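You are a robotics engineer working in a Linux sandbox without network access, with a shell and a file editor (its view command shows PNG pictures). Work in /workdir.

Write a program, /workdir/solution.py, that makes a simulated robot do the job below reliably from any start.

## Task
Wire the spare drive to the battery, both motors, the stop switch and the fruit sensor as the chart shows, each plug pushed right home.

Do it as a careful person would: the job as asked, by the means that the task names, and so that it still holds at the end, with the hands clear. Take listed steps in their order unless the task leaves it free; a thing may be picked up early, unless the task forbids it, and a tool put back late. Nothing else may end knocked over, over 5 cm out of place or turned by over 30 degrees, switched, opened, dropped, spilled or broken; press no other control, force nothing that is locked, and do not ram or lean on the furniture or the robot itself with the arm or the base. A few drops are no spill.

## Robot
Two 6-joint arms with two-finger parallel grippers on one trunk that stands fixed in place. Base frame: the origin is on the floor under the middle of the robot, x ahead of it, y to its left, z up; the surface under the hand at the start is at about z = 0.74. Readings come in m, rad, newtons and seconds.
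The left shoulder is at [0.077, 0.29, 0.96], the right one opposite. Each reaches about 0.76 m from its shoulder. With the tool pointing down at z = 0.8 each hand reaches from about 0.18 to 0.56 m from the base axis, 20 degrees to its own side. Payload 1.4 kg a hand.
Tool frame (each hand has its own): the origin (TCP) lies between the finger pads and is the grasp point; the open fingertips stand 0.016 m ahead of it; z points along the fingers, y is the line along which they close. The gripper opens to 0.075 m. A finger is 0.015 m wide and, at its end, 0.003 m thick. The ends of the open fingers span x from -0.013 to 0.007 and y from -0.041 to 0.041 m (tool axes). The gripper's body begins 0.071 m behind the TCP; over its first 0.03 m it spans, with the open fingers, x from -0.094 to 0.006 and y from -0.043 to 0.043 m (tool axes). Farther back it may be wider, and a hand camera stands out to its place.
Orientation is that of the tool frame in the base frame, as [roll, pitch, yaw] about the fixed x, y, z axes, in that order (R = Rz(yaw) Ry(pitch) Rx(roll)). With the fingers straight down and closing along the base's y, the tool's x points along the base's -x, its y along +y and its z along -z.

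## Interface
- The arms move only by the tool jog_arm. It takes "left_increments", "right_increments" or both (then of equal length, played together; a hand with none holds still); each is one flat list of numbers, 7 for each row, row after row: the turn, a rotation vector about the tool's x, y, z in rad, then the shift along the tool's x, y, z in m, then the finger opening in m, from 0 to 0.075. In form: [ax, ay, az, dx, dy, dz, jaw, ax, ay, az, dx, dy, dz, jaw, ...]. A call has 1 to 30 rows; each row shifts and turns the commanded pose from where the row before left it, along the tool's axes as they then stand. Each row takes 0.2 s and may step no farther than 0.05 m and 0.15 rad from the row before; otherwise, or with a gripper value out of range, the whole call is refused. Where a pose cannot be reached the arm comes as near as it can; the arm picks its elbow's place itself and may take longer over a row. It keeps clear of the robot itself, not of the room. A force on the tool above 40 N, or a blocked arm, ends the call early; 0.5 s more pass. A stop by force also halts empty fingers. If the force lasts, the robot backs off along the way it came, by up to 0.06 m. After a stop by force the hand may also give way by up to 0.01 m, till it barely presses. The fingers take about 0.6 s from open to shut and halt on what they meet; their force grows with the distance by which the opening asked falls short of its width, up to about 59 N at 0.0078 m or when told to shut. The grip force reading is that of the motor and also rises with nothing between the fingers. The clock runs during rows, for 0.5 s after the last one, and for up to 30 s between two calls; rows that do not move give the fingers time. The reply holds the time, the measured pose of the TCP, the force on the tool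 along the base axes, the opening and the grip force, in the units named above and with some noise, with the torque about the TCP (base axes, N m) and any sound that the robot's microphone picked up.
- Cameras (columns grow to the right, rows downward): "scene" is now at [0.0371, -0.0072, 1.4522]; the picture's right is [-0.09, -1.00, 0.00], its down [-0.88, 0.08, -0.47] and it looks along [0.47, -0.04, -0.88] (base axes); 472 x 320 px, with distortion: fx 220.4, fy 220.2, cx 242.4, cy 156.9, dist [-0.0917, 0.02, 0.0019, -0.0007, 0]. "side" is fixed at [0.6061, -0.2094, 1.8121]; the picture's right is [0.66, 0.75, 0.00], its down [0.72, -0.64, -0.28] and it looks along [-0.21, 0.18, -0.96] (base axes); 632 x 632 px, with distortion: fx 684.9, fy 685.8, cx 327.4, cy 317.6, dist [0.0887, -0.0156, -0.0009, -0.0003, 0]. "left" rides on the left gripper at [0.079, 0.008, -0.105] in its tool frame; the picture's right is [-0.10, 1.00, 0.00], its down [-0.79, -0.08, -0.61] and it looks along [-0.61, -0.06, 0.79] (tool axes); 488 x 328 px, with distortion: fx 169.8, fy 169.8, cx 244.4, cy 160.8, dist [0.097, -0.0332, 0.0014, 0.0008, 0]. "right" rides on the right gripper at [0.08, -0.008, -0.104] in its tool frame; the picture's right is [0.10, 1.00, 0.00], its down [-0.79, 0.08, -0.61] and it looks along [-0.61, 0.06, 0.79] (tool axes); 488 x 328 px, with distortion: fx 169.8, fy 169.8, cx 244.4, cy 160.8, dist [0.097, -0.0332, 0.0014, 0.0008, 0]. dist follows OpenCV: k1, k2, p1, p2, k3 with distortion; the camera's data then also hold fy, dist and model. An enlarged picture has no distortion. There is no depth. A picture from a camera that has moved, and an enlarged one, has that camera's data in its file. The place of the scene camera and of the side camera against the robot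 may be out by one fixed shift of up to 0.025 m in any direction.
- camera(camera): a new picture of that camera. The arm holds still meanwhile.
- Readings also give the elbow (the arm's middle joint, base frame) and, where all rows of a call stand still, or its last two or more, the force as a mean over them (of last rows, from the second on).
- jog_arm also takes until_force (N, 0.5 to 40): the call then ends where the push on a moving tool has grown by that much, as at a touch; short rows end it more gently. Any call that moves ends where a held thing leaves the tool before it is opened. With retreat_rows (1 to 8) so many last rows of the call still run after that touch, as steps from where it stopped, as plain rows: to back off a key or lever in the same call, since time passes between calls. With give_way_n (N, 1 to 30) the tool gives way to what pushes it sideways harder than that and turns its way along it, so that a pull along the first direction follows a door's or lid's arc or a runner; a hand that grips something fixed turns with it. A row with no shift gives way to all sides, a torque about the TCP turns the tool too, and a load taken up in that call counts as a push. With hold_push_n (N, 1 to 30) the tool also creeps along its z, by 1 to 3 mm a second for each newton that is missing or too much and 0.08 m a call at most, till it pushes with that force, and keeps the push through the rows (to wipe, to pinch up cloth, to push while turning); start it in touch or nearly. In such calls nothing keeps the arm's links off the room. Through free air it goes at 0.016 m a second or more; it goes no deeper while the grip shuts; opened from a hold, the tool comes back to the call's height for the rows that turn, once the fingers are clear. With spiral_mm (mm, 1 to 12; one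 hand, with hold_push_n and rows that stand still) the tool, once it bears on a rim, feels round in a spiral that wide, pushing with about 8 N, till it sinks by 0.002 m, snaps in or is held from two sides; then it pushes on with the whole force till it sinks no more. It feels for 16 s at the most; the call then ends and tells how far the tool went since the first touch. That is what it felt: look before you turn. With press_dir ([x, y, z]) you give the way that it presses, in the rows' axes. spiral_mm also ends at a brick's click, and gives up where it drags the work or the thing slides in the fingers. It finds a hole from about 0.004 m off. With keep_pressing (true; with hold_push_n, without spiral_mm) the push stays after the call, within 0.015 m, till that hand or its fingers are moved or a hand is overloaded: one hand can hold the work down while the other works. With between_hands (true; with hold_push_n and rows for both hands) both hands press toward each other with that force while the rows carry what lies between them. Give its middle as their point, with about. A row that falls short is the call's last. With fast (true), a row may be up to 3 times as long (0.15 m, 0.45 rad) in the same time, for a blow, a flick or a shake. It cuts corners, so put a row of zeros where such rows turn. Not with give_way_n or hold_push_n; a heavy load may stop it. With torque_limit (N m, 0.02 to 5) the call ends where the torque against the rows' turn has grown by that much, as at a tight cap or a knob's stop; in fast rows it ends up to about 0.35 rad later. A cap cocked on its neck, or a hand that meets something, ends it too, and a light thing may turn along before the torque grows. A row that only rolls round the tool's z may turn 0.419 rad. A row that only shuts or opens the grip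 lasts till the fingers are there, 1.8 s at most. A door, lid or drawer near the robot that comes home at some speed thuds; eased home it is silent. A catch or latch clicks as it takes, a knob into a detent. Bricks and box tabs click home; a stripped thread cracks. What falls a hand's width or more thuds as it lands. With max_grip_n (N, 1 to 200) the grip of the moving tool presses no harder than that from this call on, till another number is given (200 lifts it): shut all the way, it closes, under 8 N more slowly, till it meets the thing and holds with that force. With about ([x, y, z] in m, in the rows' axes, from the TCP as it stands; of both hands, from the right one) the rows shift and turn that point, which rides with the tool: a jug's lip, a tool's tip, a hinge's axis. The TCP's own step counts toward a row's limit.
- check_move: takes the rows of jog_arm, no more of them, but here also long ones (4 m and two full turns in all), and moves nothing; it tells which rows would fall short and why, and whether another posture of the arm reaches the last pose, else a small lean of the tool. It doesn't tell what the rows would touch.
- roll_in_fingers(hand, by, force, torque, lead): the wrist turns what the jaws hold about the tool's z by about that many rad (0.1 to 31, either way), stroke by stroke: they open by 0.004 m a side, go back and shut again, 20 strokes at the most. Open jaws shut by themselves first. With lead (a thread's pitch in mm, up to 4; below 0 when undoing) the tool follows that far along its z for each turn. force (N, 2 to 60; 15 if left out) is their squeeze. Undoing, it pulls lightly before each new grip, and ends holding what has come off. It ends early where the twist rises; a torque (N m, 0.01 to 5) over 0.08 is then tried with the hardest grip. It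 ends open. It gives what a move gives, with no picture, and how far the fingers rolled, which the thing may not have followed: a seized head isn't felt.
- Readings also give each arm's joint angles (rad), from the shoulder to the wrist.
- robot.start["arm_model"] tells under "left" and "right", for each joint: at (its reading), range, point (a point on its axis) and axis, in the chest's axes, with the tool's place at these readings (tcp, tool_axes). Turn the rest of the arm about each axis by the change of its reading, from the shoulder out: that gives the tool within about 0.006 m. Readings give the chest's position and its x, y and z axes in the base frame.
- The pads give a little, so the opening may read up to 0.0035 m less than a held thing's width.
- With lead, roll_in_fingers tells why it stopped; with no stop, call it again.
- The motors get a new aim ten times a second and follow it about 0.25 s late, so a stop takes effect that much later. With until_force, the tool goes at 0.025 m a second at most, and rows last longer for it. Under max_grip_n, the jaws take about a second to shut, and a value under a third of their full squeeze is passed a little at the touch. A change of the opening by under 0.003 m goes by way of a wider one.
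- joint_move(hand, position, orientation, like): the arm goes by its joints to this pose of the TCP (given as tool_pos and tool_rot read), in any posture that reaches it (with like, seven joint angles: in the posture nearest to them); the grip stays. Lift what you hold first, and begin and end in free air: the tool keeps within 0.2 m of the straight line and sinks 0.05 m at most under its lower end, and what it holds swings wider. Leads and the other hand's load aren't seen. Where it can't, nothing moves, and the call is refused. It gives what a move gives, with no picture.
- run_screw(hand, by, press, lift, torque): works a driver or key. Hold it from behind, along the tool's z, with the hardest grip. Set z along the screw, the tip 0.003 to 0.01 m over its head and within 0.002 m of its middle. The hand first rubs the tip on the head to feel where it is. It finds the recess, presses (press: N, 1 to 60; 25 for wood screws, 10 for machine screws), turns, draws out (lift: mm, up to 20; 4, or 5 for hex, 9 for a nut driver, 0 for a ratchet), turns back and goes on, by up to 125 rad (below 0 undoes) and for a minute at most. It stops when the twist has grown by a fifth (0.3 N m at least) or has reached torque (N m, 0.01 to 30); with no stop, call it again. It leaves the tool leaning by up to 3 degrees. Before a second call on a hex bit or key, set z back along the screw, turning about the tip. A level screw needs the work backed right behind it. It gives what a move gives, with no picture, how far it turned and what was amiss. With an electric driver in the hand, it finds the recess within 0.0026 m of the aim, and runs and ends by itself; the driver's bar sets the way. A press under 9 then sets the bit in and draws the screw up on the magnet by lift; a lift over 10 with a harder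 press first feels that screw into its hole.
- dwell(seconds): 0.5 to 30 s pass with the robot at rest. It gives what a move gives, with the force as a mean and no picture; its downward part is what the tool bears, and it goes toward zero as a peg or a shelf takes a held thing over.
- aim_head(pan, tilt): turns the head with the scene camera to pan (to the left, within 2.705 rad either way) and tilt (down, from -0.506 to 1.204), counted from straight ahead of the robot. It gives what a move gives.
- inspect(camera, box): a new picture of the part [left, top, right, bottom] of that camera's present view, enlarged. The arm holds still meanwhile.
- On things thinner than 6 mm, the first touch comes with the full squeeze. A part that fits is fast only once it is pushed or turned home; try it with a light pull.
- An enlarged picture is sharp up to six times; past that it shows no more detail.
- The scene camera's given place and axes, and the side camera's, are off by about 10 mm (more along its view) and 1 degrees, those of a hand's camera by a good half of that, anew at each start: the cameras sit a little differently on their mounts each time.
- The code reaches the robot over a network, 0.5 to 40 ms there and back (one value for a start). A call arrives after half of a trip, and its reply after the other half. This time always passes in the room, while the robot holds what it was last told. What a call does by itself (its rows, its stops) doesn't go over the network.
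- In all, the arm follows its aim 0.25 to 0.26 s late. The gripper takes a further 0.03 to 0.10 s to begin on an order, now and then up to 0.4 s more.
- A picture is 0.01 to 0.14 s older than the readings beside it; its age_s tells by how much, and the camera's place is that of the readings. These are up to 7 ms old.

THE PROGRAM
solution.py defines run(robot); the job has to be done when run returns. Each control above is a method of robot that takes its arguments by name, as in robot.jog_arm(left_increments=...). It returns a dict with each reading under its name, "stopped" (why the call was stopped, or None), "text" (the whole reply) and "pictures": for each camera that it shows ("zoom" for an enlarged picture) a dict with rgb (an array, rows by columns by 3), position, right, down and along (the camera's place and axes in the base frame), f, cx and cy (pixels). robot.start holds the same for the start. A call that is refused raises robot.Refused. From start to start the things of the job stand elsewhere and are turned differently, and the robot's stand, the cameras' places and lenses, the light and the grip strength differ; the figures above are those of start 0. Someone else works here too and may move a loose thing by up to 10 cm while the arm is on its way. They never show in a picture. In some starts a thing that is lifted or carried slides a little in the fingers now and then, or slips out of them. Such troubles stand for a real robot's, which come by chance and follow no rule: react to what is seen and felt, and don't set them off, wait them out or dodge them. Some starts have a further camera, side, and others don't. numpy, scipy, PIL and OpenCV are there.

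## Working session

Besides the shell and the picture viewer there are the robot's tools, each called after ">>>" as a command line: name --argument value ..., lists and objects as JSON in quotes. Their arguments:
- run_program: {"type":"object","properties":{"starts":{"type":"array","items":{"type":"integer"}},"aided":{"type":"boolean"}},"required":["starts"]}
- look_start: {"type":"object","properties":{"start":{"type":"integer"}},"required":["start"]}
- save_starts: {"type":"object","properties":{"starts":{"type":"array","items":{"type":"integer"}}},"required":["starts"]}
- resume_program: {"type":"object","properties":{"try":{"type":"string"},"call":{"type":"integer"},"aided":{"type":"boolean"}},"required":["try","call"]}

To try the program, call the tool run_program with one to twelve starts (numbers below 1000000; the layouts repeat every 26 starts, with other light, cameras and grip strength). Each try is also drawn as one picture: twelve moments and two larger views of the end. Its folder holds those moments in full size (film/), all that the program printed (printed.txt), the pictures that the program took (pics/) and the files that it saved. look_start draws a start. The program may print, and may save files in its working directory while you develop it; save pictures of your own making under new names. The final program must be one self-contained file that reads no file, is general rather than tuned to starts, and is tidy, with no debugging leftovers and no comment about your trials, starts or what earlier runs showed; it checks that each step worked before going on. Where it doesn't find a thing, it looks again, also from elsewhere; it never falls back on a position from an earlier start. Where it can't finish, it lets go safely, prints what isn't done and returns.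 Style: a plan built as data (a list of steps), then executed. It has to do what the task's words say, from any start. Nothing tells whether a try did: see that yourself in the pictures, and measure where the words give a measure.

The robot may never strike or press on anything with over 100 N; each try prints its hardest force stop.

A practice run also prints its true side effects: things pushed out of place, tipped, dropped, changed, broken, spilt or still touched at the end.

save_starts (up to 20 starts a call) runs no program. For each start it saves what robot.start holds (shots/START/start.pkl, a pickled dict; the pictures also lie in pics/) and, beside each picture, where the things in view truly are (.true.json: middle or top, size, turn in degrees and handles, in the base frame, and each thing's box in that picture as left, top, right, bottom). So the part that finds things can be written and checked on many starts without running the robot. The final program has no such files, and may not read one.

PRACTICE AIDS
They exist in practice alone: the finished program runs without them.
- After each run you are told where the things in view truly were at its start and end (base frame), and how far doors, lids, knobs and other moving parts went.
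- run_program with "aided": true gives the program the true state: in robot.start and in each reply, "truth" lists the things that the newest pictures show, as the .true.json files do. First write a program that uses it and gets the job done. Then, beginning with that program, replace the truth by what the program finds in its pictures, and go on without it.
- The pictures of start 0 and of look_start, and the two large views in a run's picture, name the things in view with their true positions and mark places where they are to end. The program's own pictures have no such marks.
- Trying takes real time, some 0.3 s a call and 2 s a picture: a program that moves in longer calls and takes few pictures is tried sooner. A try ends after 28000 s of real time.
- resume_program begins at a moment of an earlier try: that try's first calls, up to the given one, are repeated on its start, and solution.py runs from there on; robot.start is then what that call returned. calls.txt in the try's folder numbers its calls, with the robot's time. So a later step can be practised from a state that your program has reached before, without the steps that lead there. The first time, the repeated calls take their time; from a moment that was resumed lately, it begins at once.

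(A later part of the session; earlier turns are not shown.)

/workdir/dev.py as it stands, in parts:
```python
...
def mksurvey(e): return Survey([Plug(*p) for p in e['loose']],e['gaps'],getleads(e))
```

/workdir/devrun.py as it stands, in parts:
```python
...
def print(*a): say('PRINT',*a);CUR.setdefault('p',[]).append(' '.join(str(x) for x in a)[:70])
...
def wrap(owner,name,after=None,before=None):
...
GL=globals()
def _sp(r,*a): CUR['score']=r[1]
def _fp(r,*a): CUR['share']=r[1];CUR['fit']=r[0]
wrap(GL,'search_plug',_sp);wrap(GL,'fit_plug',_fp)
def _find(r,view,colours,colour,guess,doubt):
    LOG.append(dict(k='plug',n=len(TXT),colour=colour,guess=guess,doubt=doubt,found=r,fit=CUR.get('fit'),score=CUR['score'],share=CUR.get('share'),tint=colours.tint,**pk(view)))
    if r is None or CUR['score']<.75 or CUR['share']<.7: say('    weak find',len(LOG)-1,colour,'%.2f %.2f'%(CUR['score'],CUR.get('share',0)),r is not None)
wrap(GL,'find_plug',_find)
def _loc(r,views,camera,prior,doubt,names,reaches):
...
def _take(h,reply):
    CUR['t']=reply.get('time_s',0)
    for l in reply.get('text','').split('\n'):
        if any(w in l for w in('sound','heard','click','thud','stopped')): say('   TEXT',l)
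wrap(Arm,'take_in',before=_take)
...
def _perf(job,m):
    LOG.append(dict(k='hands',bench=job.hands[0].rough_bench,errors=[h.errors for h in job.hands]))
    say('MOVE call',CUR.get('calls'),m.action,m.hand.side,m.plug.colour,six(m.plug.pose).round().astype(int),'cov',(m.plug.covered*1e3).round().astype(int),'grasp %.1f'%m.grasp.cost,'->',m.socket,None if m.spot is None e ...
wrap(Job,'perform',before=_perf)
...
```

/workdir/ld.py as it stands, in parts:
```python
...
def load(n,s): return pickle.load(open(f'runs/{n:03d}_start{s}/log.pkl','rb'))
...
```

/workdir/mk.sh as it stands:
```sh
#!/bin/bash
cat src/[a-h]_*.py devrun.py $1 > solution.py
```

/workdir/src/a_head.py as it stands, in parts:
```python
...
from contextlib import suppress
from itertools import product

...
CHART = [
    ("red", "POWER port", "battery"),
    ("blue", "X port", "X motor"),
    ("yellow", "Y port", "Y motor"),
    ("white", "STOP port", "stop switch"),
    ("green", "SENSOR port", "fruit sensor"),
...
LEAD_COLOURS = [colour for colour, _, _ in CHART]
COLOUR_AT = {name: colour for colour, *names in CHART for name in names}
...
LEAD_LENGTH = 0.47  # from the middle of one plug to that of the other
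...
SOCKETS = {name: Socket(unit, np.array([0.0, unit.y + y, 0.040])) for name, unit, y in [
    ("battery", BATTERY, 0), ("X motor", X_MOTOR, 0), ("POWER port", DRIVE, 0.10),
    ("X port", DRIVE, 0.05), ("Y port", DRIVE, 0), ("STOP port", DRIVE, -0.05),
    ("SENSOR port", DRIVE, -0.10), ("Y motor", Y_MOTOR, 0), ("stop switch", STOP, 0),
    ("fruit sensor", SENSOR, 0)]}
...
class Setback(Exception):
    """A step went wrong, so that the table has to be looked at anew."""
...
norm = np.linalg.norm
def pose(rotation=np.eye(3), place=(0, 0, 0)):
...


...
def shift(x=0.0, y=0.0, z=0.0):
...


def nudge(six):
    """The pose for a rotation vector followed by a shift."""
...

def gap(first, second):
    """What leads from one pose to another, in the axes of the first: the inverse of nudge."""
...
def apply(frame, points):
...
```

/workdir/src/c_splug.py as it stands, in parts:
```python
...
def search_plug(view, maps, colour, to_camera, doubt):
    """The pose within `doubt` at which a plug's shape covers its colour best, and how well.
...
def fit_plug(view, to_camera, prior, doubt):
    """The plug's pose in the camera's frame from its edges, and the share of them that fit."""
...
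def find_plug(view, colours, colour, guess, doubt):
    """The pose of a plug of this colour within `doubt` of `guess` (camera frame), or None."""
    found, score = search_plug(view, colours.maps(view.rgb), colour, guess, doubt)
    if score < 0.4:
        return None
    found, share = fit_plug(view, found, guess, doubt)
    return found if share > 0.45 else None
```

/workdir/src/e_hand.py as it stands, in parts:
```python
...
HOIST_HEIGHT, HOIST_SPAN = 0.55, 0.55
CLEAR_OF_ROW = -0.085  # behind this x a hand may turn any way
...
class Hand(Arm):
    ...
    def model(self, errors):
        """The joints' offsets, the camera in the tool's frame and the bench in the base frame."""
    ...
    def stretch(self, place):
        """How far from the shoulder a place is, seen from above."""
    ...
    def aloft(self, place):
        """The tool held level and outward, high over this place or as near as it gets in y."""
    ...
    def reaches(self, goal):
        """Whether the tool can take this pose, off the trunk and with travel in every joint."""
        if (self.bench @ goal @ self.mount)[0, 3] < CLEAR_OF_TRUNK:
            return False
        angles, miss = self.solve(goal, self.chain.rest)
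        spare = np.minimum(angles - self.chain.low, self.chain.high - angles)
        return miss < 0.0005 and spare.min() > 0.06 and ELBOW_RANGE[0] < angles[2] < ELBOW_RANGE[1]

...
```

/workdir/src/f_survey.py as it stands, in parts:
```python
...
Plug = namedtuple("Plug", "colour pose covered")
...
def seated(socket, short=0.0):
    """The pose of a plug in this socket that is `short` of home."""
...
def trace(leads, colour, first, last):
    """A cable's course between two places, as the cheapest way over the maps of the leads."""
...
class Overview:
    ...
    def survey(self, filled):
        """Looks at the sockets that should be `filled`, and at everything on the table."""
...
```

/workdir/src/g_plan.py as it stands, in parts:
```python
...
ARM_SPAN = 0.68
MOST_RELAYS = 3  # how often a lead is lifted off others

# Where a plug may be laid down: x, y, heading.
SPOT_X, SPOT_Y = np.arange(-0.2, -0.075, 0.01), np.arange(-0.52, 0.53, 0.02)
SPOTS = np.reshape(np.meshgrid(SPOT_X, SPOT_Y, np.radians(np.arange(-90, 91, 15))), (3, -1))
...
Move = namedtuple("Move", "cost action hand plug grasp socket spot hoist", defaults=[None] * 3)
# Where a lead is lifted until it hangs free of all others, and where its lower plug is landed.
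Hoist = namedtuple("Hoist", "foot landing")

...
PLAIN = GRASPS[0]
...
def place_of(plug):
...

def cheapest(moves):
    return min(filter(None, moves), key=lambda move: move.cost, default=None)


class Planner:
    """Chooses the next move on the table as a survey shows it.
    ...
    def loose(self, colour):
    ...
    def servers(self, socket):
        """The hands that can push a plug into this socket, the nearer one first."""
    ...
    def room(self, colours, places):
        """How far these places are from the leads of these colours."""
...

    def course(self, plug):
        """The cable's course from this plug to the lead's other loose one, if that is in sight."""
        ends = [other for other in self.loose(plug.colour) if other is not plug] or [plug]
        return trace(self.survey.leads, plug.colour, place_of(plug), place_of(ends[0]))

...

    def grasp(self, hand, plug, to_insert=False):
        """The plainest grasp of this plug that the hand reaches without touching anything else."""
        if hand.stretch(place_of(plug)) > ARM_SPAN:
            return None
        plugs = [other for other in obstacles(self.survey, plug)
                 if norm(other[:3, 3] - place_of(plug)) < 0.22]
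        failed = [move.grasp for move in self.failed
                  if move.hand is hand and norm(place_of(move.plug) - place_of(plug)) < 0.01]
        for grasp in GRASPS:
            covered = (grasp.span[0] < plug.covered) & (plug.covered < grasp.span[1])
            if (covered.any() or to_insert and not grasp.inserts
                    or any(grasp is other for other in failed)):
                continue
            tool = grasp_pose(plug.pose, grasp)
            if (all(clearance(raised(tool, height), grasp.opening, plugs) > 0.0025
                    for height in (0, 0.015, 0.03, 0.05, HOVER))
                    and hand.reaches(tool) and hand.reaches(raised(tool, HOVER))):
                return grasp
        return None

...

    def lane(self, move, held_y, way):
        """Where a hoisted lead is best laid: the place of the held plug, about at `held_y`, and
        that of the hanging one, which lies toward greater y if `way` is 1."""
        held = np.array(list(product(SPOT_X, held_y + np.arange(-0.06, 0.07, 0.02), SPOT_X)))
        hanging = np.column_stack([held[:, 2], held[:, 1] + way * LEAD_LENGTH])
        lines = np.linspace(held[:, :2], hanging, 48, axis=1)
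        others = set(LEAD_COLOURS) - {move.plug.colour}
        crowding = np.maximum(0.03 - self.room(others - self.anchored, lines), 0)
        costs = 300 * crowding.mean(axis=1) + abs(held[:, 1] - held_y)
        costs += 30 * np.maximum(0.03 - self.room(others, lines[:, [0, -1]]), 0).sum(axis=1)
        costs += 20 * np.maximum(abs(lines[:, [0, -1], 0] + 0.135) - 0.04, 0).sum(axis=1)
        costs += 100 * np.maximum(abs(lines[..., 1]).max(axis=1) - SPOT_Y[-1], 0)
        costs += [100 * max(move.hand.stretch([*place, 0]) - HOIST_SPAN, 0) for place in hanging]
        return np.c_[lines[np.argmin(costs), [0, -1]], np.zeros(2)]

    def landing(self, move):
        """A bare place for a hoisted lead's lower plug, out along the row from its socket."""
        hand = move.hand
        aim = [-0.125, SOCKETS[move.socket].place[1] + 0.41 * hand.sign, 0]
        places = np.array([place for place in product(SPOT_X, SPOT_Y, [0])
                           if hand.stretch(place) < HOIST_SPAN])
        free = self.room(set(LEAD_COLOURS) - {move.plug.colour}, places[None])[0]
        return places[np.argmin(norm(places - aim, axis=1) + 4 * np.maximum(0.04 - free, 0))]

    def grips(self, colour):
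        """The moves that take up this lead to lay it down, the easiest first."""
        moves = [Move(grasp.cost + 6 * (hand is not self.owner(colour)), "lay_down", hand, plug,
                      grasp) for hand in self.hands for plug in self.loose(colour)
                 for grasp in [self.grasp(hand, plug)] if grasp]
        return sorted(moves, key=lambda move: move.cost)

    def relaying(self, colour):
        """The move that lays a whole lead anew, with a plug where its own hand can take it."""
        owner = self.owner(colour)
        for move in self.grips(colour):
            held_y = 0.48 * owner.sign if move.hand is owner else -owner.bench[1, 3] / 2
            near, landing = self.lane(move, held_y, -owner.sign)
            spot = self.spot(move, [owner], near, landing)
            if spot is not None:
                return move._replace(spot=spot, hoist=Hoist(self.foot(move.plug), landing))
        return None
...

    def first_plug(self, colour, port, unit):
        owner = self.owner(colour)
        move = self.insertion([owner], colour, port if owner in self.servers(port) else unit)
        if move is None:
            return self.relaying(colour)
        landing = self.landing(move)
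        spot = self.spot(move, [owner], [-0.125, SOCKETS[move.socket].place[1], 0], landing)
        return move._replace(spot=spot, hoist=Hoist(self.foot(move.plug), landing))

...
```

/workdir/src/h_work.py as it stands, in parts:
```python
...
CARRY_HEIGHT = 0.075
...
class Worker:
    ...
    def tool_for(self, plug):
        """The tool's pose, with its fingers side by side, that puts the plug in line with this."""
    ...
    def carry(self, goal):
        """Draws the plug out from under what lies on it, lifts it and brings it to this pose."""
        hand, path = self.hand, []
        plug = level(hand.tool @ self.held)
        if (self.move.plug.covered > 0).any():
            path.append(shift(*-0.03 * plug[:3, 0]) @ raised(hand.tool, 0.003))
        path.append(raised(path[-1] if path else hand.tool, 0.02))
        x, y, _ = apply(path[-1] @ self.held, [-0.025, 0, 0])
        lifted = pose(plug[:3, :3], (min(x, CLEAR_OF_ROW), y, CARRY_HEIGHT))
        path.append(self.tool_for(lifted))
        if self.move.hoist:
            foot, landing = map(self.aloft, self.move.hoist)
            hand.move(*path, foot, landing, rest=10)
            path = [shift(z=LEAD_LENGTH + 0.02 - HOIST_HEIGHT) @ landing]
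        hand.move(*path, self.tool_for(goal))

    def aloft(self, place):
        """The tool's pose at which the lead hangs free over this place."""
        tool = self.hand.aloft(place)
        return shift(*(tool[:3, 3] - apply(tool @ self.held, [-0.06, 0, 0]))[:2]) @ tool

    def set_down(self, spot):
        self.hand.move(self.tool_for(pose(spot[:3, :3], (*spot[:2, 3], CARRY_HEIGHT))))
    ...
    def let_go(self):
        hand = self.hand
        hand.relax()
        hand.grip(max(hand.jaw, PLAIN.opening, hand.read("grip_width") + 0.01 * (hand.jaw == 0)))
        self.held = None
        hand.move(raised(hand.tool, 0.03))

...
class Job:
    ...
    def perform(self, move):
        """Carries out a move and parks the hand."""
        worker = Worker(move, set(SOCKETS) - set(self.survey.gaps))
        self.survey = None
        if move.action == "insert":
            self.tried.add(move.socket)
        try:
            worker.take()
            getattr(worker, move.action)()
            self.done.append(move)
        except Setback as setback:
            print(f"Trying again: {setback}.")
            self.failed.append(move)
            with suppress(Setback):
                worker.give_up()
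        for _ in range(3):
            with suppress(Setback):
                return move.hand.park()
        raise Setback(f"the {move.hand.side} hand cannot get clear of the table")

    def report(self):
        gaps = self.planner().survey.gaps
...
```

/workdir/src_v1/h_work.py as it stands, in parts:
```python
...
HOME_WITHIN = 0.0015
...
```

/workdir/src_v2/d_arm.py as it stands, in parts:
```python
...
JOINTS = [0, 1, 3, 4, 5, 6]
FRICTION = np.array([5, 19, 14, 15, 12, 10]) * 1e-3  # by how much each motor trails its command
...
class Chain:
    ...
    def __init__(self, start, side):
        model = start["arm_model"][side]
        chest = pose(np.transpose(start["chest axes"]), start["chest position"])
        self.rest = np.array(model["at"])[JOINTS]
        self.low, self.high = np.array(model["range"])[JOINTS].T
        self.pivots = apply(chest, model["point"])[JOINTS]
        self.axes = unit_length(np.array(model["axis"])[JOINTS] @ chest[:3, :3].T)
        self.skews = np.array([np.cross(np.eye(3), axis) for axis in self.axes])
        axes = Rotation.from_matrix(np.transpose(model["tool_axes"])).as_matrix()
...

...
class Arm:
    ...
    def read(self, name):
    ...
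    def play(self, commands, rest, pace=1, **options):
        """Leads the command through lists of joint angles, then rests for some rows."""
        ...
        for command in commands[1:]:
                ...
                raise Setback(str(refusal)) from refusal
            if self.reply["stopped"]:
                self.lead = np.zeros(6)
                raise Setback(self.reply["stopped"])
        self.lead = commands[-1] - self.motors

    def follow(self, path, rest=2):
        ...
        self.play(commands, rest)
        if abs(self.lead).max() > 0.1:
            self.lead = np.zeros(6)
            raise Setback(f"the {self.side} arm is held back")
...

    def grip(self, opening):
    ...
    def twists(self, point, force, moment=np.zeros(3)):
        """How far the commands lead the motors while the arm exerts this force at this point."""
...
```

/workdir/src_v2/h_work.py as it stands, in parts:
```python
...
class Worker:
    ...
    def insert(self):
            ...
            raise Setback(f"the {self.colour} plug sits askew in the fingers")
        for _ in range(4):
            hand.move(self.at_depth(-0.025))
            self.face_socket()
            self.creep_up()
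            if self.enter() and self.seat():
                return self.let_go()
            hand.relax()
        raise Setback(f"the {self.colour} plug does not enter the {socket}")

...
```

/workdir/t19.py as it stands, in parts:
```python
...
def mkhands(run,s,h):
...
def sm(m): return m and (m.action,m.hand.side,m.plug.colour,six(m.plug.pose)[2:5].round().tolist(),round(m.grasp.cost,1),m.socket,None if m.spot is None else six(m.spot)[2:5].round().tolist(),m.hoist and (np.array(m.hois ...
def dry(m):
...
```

```bash
cd /workdir && mkdir -p src_v3 && cp src/*.py src_v3/ && python - <<'E'
import re
def sub(f,a,b):
    s=open('src/'+f).read();assert s.count(a)==1,(f,a,s.count(a));open('src/'+f,'w').write(s.replace(a,b))
sub('c_splug.py','''    """The pose of a plug of this colour within `doubt` of `guess` (camera frame), or None."""
    found, score = search_plug(view, colours.maps(view.rgb), colour, guess, doubt)
    if score < 0.4:
        return None
    found, share = fit_plug(view, found, guess, doubt)
    return found if share > 0.45 else None''','''    """The pose of a plug of this colour within `doubt` of `guess` (camera frame), or None.

    A glaring top face looks like a tilt, so a search with the pitch held is made as well.
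    """
    maps = colours.maps(view.rgb)
    finds = [search_plug(view, maps, colour, guess, doubt * [1, pitch, 1, 1, 1, 1])
             for pitch in (1, 0.15)]
    fits = [fit_plug(view, found, guess, doubt) for found, score in finds if score > 0.4]
    found, share = max(fits, key=lambda fit: fit[1], default=(None, 0))
    return found if share > 0.45 else None''')
sub('d_arm.py','''        self.low, self.high = np.array(model["range"])[JOINTS].T
''','''        self.low, self.high = (np.array(model["range"])[JOINTS] + [0.03, -0.03]).T
''')
sub('e_hand.py','spare.min() > 0.06','spare.min() > 0.03')
sub('d_arm.py','''            if self.reply["stopped"]:
                self.lead = np.zeros(6)
                raise Setback(self.reply["stopped"])
''','''            if self.reply["stopped"] or "out of reach" in self.reply["text"]:
                self.lead = np.zeros(6)
                raise Setback(self.reply["stopped"] or f"the {self.side} arm falls short")
''')
sub('d_arm.py','''        if abs(self.lead).max() > 0.1:
''','''        if abs(self.lead).max() > 0.2:
''')
sub('d_arm.py','''        for _ in range(3):
            if norm(self.read("ft_force")) < 3.5:
                break
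            self.lead = -self.twists(np.zeros(3), self.read("ft_force"), self.read("moment"))
            self.play([self.motors], rest=3, pace=2)
        self.lead = np.zeros(6)''','''        for _ in range(4):
            wound = -self.twists(np.zeros(3), self.read("ft_force"), self.read("moment"))
            if (abs(wound) < FRICTION + 0.015).all():
                break
            self.lead = 0.85 * wound
            self.play([self.motors], rest=1, pace=2)
        self.lead = np.zeros(6)''')

# planner
sub('a_head.py','from itertools import product','from itertools import product, takewhile')
sub('g_plan.py','MOST_RELAYS = 3  # how often a lead is lifted off others\n','LANE_X = -0.115  # the middle of the strip of table where leads are laid\n')
sub('g_plan.py','np.arange(-0.2, -0.075, 0.01)','np.arange(-0.18, -0.075, 0.01)')
sub('g_plan.py','''# Where a lead is lifted until it hangs free of all others, and where its lower plug is landed.
Hoist = namedtuple("Hoist", "foot landing")''','''# How far along y a lead is first drawn, where it is then lifted until it hangs free of all
# others, and where its lower plug is landed.
Hoist = namedtuple("Hoist", "draw foot landing")''')
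s=open('src/g_plan.py').read()
a=s.index('    def course(self, plug):');b=s.index('    def grasp(self, hand')
s=s[:a]+'''    def wired_over(self, colour):
        """The wired leads that were laid since this one was last hoisted."""
        since = takewhile(lambda move: move.plug.colour != colour, reversed(self.done))
        return {move.plug.colour for move in since} & self.anchored

    def hoisting(self, move):
        """Adds to a move how its lead is lifted clear of the others, and the cost of that.

        The lead is peeled off the table up to where another lies over it. From under a wired
        lead it is drawn out flat, or it would catch on the loop and pull that out.
        """
        plug = move.plug
        ends = [other for other in self.loose(plug.colour) if other is not plug] or [plug]
        points, under = trace(self.survey.leads, plug.colour, place_of(plug), place_of(ends[0]))
        way = np.copysign(1, points[0, 1] - points[-1, 1])
        along = way * points[:, 1]
        free = np.sum(np.cumsum(under != "") < 2)
        foot = along[-1 if free == len(points) else max(0, free - 50)]
        for colour in self.wired_over(plug.colour):
            crossings = along[self.room([colour], points[None])[0] < 0.005]
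            anchors = [way * SOCKETS[socket].place[1] for socket in self.survey.gaps
                       if COLOUR_AT[socket] == colour]
            if len(crossings):
                foot = max(foot, crossings.max() + 0.15, max(anchors) + 0.1)
        place = np.array([LANE_X, way * min(foot, SPOT_Y[-1]), 0])
        draw = max(0, way * place[1] - along[0])
        cost = 40 * draw + 100 * (draw > 0 and move.hand.stretch(place) > ARM_SPAN)
        return move._replace(cost=move.cost + cost, hoist=Hoist(way * draw, place, None))

'''+s[b:]
a=s.index('    def lane(self');
s=s[:a]+'''    def lane(self, move, held_y, way):
        """Where a hoisted lead is best laid: the place of the held plug, about at `held_y`, and
        that of the hanging one, which lies toward greater y if `way` is 1."""
        held = np.array(list(product(SPOT_X, held_y + np.arange(-0.06, 0.07, 0.02), SPOT_X[3:])))
        hanging = np.column_stack([held[:, 2], held[:, 1] + way * LEAD_LENGTH])
        lines = np.linspace(held[:, :2], hanging, 48, axis=1)
        others = set(LEAD_COLOURS) - {move.plug.colour}
        crowding = np.maximum(0.03 - self.room(others - self.anchored, lines), 0)
        costs = 300 * crowding.mean(axis=1) + abs(held[:, 1] - held_y)
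        costs += 30 * np.maximum(0.03 - self.room(others, lines[:, [0, -1]]), 0).sum(axis=1)
        costs += 20 * np.maximum(abs(lines[:, [0, -1], 0] - LANE_X) - 0.04, 0).sum(axis=1)
        costs += 100 * np.maximum(abs(lines[..., 1]).max(axis=1) - SPOT_Y[-1], 0)
        costs += [100 * max(move.hand.stretch([*place, 0]) - HOIST_SPAN, 0) for place in hanging]
        return np.c_[lines[np.argmin(costs), [0, -1]], np.zeros(2)]

    def landing(self, move):
        """A bare place for a hoisted lead's lower plug, out along the row from its socket."""
        hand = move.hand
        aim = [LANE_X, SOCKETS[move.socket].place[1] + 0.43 * hand.sign, 0]
        places = np.array([place for place in product(SPOT_X[3:], SPOT_Y, [0])
                           if hand.stretch(place) < HOIST_SPAN])
        free = self.room(set(LEAD_COLOURS) - {move.plug.colour}, places[None])[0]
        return places[np.argmin(norm(places - aim, axis=1) + 4 * np.maximum(0.04 - free, 0))]

    def grips(self, colour):
        """The moves that take up this lead to lay it down."""
        return [Move(3 + grasp.cost + 6 * (hand is not self.owner(colour)), "lay_down", hand, plug,
                     grasp) for hand in self.hands for plug in self.loose(colour)
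                for grasp in [self.grasp(hand, plug)] if grasp]

    def insertions(self, hands, colour, socket):
        """The moves by which one of these hands inserts a loose plug of this lead."""
        return [Move(grasp.cost + rank, "insert", hand, plug, grasp, socket)
                for rank, hand in enumerate(hands) for plug in self.loose(colour)
                for grasp in [self.grasp(hand, plug, to_insert=True)] if grasp]

    def placing(self, move):
        """Adds to a hoist where its lead is to lie; None if there is no place for it."""
        owner = self.owner(move.plug.colour)
        if move.socket:
            near, landing = [LANE_X, SOCKETS[move.socket].place[1], 0], self.landing(move)
        else:
            held_y = 0.48 * owner.sign if move.hand is owner else -owner.bench[1, 3] / 2
            near, landing = self.lane(move, held_y, -owner.sign)
            landing[1] -= 0.06 * owner.sign  # so that the lead is drawn straight
        move = move._replace(spot=self.spot(move, [owner], near, landing),
                             hoist=move.hoist._replace(landing=landing))
        return move if move.socket or move.spot is not None else None

    def best_hoist(self, moves):
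        return first(map(self.placing, by_cost(map(self.hoisting, moves))))

    def clearing(self, colour):
        """The move that takes away the loose lead which lies nearest to the plugs of this one."""
        places = np.array([[place_of(plug) for plug in self.loose(colour)]])
        others = [other for other in LEAD_COLOURS if places.size and other != colour
                  and other not in self.anchored]
        others.sort(key=lambda other: self.room([other], places).min())
        return first(self.best_hoist(self.grips(other)) for other in others)

    def fetching(self, colour, port, unit):
        """The next move that brings a plug of this lead beyond its unit, where no loop will lie."""
        owner = self.owner(colour)
        if colour in self.anchored or any(
                owner.sign * (place_of(plug) - SOCKETS[unit].place)[1] > 0
                and self.grasp(owner, plug) for plug in self.loose(colour)):
            return None
        return self.best_hoist(self.grips(colour)) or self.clearing(colour)

    def first_plug(self, colour, port, unit):
        owner = self.owner(colour)
        socket = port if owner in self.servers(port) else unit
        return self.best_hoist(self.insertions([owner], colour, socket) + self.grips(colour))

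    def second_plug(self, colour, filled, socket):
        takers, anchor = self.servers(socket), seated(filled, 0.025)[:3, 3]
        near = [LANE_X, SOCKETS[socket].place[1], 0]
        for move in by_cost(self.insertions(takers, colour, socket)) or by_cost(self.grips(colour)):
            spot = self.spot(move, takers, near, anchor)
            if move.socket or spot is not None:
                return move._replace(spot=spot)
        return None

    def wiring(self, colour, port, unit):
        """The next move for a line of the chart, or None if it is wired or no move is possible."""
        gaps = self.survey.gaps
        for socket in port, unit:
            if gaps.get(socket, 0) > HOME_WITHIN:
                plug = Plug(colour, seated(socket, gaps[socket]), np.zeros(0))
                return first(Move(0, "press_home", hand, plug, PLAIN, socket)
                             for hand in self.servers(socket))
        if colour not in self.anchored:
            return self.first_plug(colour, port, unit) or self.clearing(colour)
        filled, socket = (port, unit) if port in gaps else (unit, port)
        if socket in gaps:
            return None
        return self.second_plug(colour, filled, socket) or self.clearing(colour)
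'''
s=s.replace('''def cheapest(moves):
    return min(filter(None, moves), key=lambda move: move.cost, default=None)
''','''def by_cost(moves):
    return sorted(moves, key=lambda move: move.cost)


def first(moves):
    return next(filter(None, moves), None)
''')
s=s.replace('first(','first_of(').replace('def first_of_plug','def first_plug')
open('src/g_plan.py','w').write(s)

sub('h_work.py','''        x, y, _ = apply(path[-1] @ self.held, [-0.025, 0, 0])
        lifted = pose(plug[:3, :3], (min(x, CLEAR_OF_ROW), y, CARRY_HEIGHT))
        path.append(self.tool_for(lifted))
        if self.move.hoist:
            foot, landing = map(self.aloft, self.move.hoist)
            hand.move(*path, foot, landing, rest=10)
            path = [shift(z=LEAD_LENGTH + 0.02 - HOIST_HEIGHT) @ landing]
        hand.move(*path, self.tool_for(goal))
''','''        x, y, _ = apply(path[-1] @ self.held, [-0.025, 0, 0])
        lifted = pose(plug[:3, :3], (np.clip(x, -0.14, CLEAR_OF_ROW), y, CARRY_HEIGHT))
        hand.move(*path, self.tool_for(lifted))
        if self.move.hoist:
            self.hoist(*self.move.hoist, self.tool_for(goal))
        else:
            hand.move(self.tool_for(goal))

    def hoist(self, draw, foot, landing, goal):
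        """Lifts the whole lead, lands its lower plug and pays the cable out in an arc."""
        hand = self.hand
        hand.move(shift(y=draw) @ hand.tool, self.aloft(foot), self.aloft(landing), rest=10)
        touchdown = shift(z=LEAD_LENGTH + 0.02 - HOIST_HEIGHT) @ self.aloft(landing)
        hand.move(touchdown, shift(z=0.07) @ touchdown @ nudge(gap(touchdown, goal) / 2), goal)
''')
sub('h_work.py','[-0.06, 0, 0]','[-0.09, 0, 0]')
sub('h_work.py','''        hand.grip(max(hand.jaw, PLAIN.opening, hand.read("grip_width") + 0.01 * (hand.jaw == 0)))
''','''        hand.grip(hand.jaw or max(PLAIN.opening, hand.read("grip_width") + 0.01))
''')
s=open('devrun.py').read()
s=s.replace("m.hoist and (np.array(m.hoist)[:,:2].ravel()*1e3).round().astype(int))","m.hoist and (np.r_[m.hoist.draw,m.hoist.foot[1],m.hoist.landing[:2]]*1e3).round().astype(int))")
s=s.replace("def _sp(r,*a): CUR['score']=r[1]\ndef _fp(r,*a): CUR['share']=r[1];CUR['fit']=r[0]\n","def _sp(r,*a): CUR['score']=max(CUR.get('score',-1),r[1])\ndef _fp(r,*a):\n    if r[1]>CUR.get('share',0): CUR['share']=r[1];CUR['fit']=r[0]\n")
s=s.replace("wrap(GL,'find_plug',_find)","wrap(GL,'find_plug',_find,lambda *a:CUR.update(score=-1,share=0))")
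s=s.replace("if r is None or CUR['score']<.75 or CUR['share']<.7:","if r is None or CUR['score']<.45 or CUR['share']<.7:")
s=s.replace("'click','thud','stopped')","'click','thud','stopped','out of reach')")
open('devrun.py','w').write(s)
E
grep -n "first_of\|def first" src/g_plan.py; cat t19.py
```

```text
107:def first_of(moves):
268:        return first_of(map(self.placing, by_cost(map(self.hoisting, moves))))
276:        return first_of(self.best_hoist(self.grips(other)) for other in others)
287:    def first_plug(self, colour, port, unit):
307:                return first_of(Move(0, "press_home", hand, plug, PLAIN, socket)
from dev import *
import sys
D=pickle.load(open('t24.pkl','rb'))
def mkhands(run,s,h):
    st=[e for e in load(run,s) if e['k']=='start'][0]['start'];st['pictures']=pickle.load(open('shots/%d/start.pkl'%(s%26),'rb'))['pictures']
    class RB: start=st
    hs=[Hand(RB,'left'),Hand(RB,'right')]
    for x,er in zip(hs,h['errors']): x.rough_bench=h['bench'];x.errors=er;x.offsets,x.mount,x.bench=x.model(er)
    return hs
def sm(m): return m and (m.action,m.hand.side,m.plug.colour,six(m.plug.pose)[2:5].round().tolist(),round(m.grasp.cost,1),m.socket,None if m.spot is None else six(m.spot)[2:5].round().tolist(),m.hoist and (np.array(m.hoist)[:,:2]*1e3).round().tolist())
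def dry(m):
    h=m.hand;w=Worker(m,set());w.held=inv(squared(m.grasp));T=grasp_pose(m.plug.pose,m.grasp)
    h.motors=h.solve(T,h.chain.rest)[0];h.lead=np.zeros(6);out=[]
    goals=[];mv=Hand.move
    def move(*g,rest=2):
        q=h.angles;wp=wr=wj=0
        for a,b in zip((h.tool,*g),g):
            for st in stages(a,b,.09,.03):
                q2=h.solve(st,q,turn_weight=.06)[0];wj=max(wj,abs(q2-q).max());q=q2;h.motors=q;e=gap(st,h.tool);wp=max(wp,norm(e[3:]));wr=max(wr,norm(e[:3]))
        out.append('%.0fmm %.0fdeg step %.2f'%(wp*1e3,np.degrees(wr),wj))
    h.move=move
    w.carry(shift(CLEAR_OF_ROW,SOCKETS[m.socket].place[1],CARRY_HEIGHT) if m.socket else shift(z=CARRY_HEIGHT)@m.spot);del h.move
    return out
if __name__=='__main__':
  for s,(lo,leads,h) in D.items():
    hs=mkhands(21,s,h);P=Planner(hs,Survey([Plug(*p) for p in lo],{},leads),[],[]);print(s,h['bench'][:2,3])
    for line in CHART[:2]+CHART[4:]:
        t=time.time();m=P.wiring(*line) if line[0]!='green' else P.fetching(*line);print('  ',line[0],*(sm(m) or [None]),'%.1fs'%(time.time()-t),m and dry(m))
```

```bash
cd /workdir && sed -i 's/m.hoist and (np.array(m.hoist)\[:,:2\]\*1e3).round().tolist())/m.hoist and (np.r_[m.hoist.draw,m.hoist.foot[1],m.hoist.landing[:2]]*1e3).round().tolist())/' t19.py && cat > t34.py <<'E'
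from t19 import *
run=int(sys.argv[1])
for s in map(int,sys.argv[2:]):
    L=load(run,s);h=[e for e in L if e['k']=='hands'][0];hs=mkhands(run,s,h);print('start',s,h['bench'][:2,3])
    seen=set()
    for e in [e for e in L if e['k']=='survey']:
        if len(e['gaps'])%2 or len(e['gaps']) in seen or len(e['gaps'])==10: continue
        seen.add(len(e['gaps']))
        sv=mksurvey(e);an={COLOUR_AT[x] for x in sv.gaps}
        done=[Move(0,'insert',None,Plug(c,None,None),None) for c in an]
        P=Planner(hs,sv,done,[])
        line=[l for l in CHART if l[0] not in an][0]
        t=time.time()
        for f,l in [(P.wiring,line)]+([(P.fetching,l) for l in CHART[3:]] if len(an)==2 else []):
            m=f(*l);print('  ',e['n'],f.__name__[:5],*(sm(m) or [None]),m and '%.1f'%m.cost,'%.1fs'%(time.time()-t),m and [x.split()[0] for x in dry(m)])
E
python t34.py 22 1 4 7 3
```

```text
start 1 [ 0.4942 -0.0868]
   3 wirin insert left red [-100.0, -223.0, -75.0] 0.0 POWER port [-90.0, -150.0, 80.0] [-0.0, -74.0, -120.0, 520.0] 0.0 0.7s ['0mm', '0mm', '0mm']
   263 wirin lay_down right blue [-94.0, -131.0, -310.0] 0.0 None [45.0, -80.0, 160.0] [-0.0, -210.0, -80.0, -542.0] 9.0 0.8s ['0mm', '0mm', '0mm']
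   366 wirin insert right white [-92.0, -121.0, -411.0] 0.0 STOP port [90.0, -120.0, -80.0] [-0.0, -178.0, -120.0, -480.0] 0.0 0.4s ['0mm', '0mm', '0mm']
   416 wirin insert right green [103.0, -233.0, -50.0] 0.0 SENSOR port [75.0, -120.0, -60.0] [0.0, -512.0, -120.0, -520.0] 0.0 1.3s ['0mm', '0mm', '0mm']Traceback (most recent call last):
  File "/workdir/t34.py", line 12, in <module>
    line=[l for l in CHART if l[0] not in an][0]
         ~~~~~~~~~~~~~~~~~~~~~~~~~~~~~~~~~~~~^^^
IndexError: list index out of range
```

```bash
cd /workdir && sed -i "s/        line=\[l for l in CHART if l\[0\] not in an\]\[0\]/        if len(an)==5: continue\n        line=[l for l in CHART if l[0] not in an][0]/" t34.py && python t34.py 22 4 7 3 && python sv.py 22 1:14 4:2,4 7:2,4 2>&1 | tail -3
```

```text
start 4 [ 0.5326 -0.077 ]
   3 wirin insert left red [79.0, -136.0, 296.0] 0.0 POWER port [-75.0, -130.0, 60.0] [0.0, -164.0, -120.0, 520.0] 0.0 0.5s ['0mm', '0mm', '0mm']
   47 wirin lay_down right blue [-88.0, -98.0, -287.0] 0.0 None [30.0, -110.0, 40.0] [-0.0, -34.0, -150.0, -482.0] 9.0 0.6s ['0mm', '0mm', '0mm']
   247 wirin insert right white [-90.0, -32.0, -395.0] 1.2 STOP port [90.0, -110.0, -100.0] [-0.0, -178.0, -110.0, -480.0] 1.2 0.8s ['0mm', '0mm', '0mm']
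   334 wirin insert right green [-89.0, -160.0, -517.0] 0.0 SENSOR port [90.0, -110.0, -120.0] [-0.0, -395.0, -120.0, -520.0] 0.0 0.7s ['0mm', '0mm', '0mm']
start 7 [0.5346 0.0589]
   3 wirin insert left red [-93.0, -200.0, -105.0] 0.0 POWER port [-90.0, -120.0, 140.0] [-0.0, 362.0, -120.0, 520.0] 0.0 0.5s ['0mm', '0mm', '0mm']
   41 wirin insert left blue [94.0, -48.0, 38.0] 2.7 X port [-90.0, -80.0, -40.0] [0.0, -426.0, -120.0, 480.0] 2.7 0.4s ['0mm', '0mm', '0mm']
   84 wirin insert right yellow [91.0, -171.0, 101.0] 0.0 Y port [75.0, -90.0, -60.0] [0.0, -366.0, -100.0, -420.0] 0.0 0.5s ['0mm', '0mm', '0mm']
   84 fetch None None 0.5s None
   84 fetch lay_down right green [-97.0, -145.0, -137.0] 2.5 None [-90.0, -110.0, -520.0] [-0.0, -76.0, -80.0, 10.0] 5.5 0.8s ['0mm', '0mm', '0mm']
   193 wirin insert right green [-91.0, -90.0, -435.0] 0.0 SENSOR port [90.0, -110.0, -120.0] [-0.0, -358.0, -120.0, -520.0] 0.0 0.5s ['0mm', '0mm', '0mm']
start 3 [ 0.4983 -0.115 ]
   3 wirin insert left red [-106.0, -145.0, -27.0] 0.0 POWER port [-90.0, -110.0, 100.0] [-0.0, 92.0, -120.0, 520.0] 0.0 0.6s ['0mm', '0mm', '0mm']
   49 wirin lay_down left blue [88.0, -32.0, 34.0] 4.9 None [60.0, -150.0, 520.0] [0.0, -432.0, -100.0, -10.0] 7.9 0.4s ['27mm', '0mm', '0mm']
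   101 wirin insert right yellow [89.0, -159.0, 105.0] 0.0 Y port [90.0, -100.0, -60.0] [0.0, -362.0, -90.0, -440.0] 0.0 0.5s ['0mm', '0mm', '0mm']
   101 fetch None None 0.6s None
   101 fetch None None 0.6s None
   147 wirin insert right white [-95.0, -77.0, -366.0] 0.8 STOP port [90.0, -100.0, -60.0] [0.0, -366.0, -90.0, -460.0] 0.8 1.1s ['0mm', '0mm', '0mm']
   220 wirin insert right green [-55.0, -188.0, -472.0] 0.0 SENSOR port [90.0, -110.0, -140.0] [-0.0, -400.0, -120.0, -520.0] 0.0 0.6s ['0mm', '0mm', '0mm']
```

```bash
cd /workdir && ./mk.sh && python -c "
import ast;ast.parse(open('solution.py').read())"
```

```text
(no output)
```

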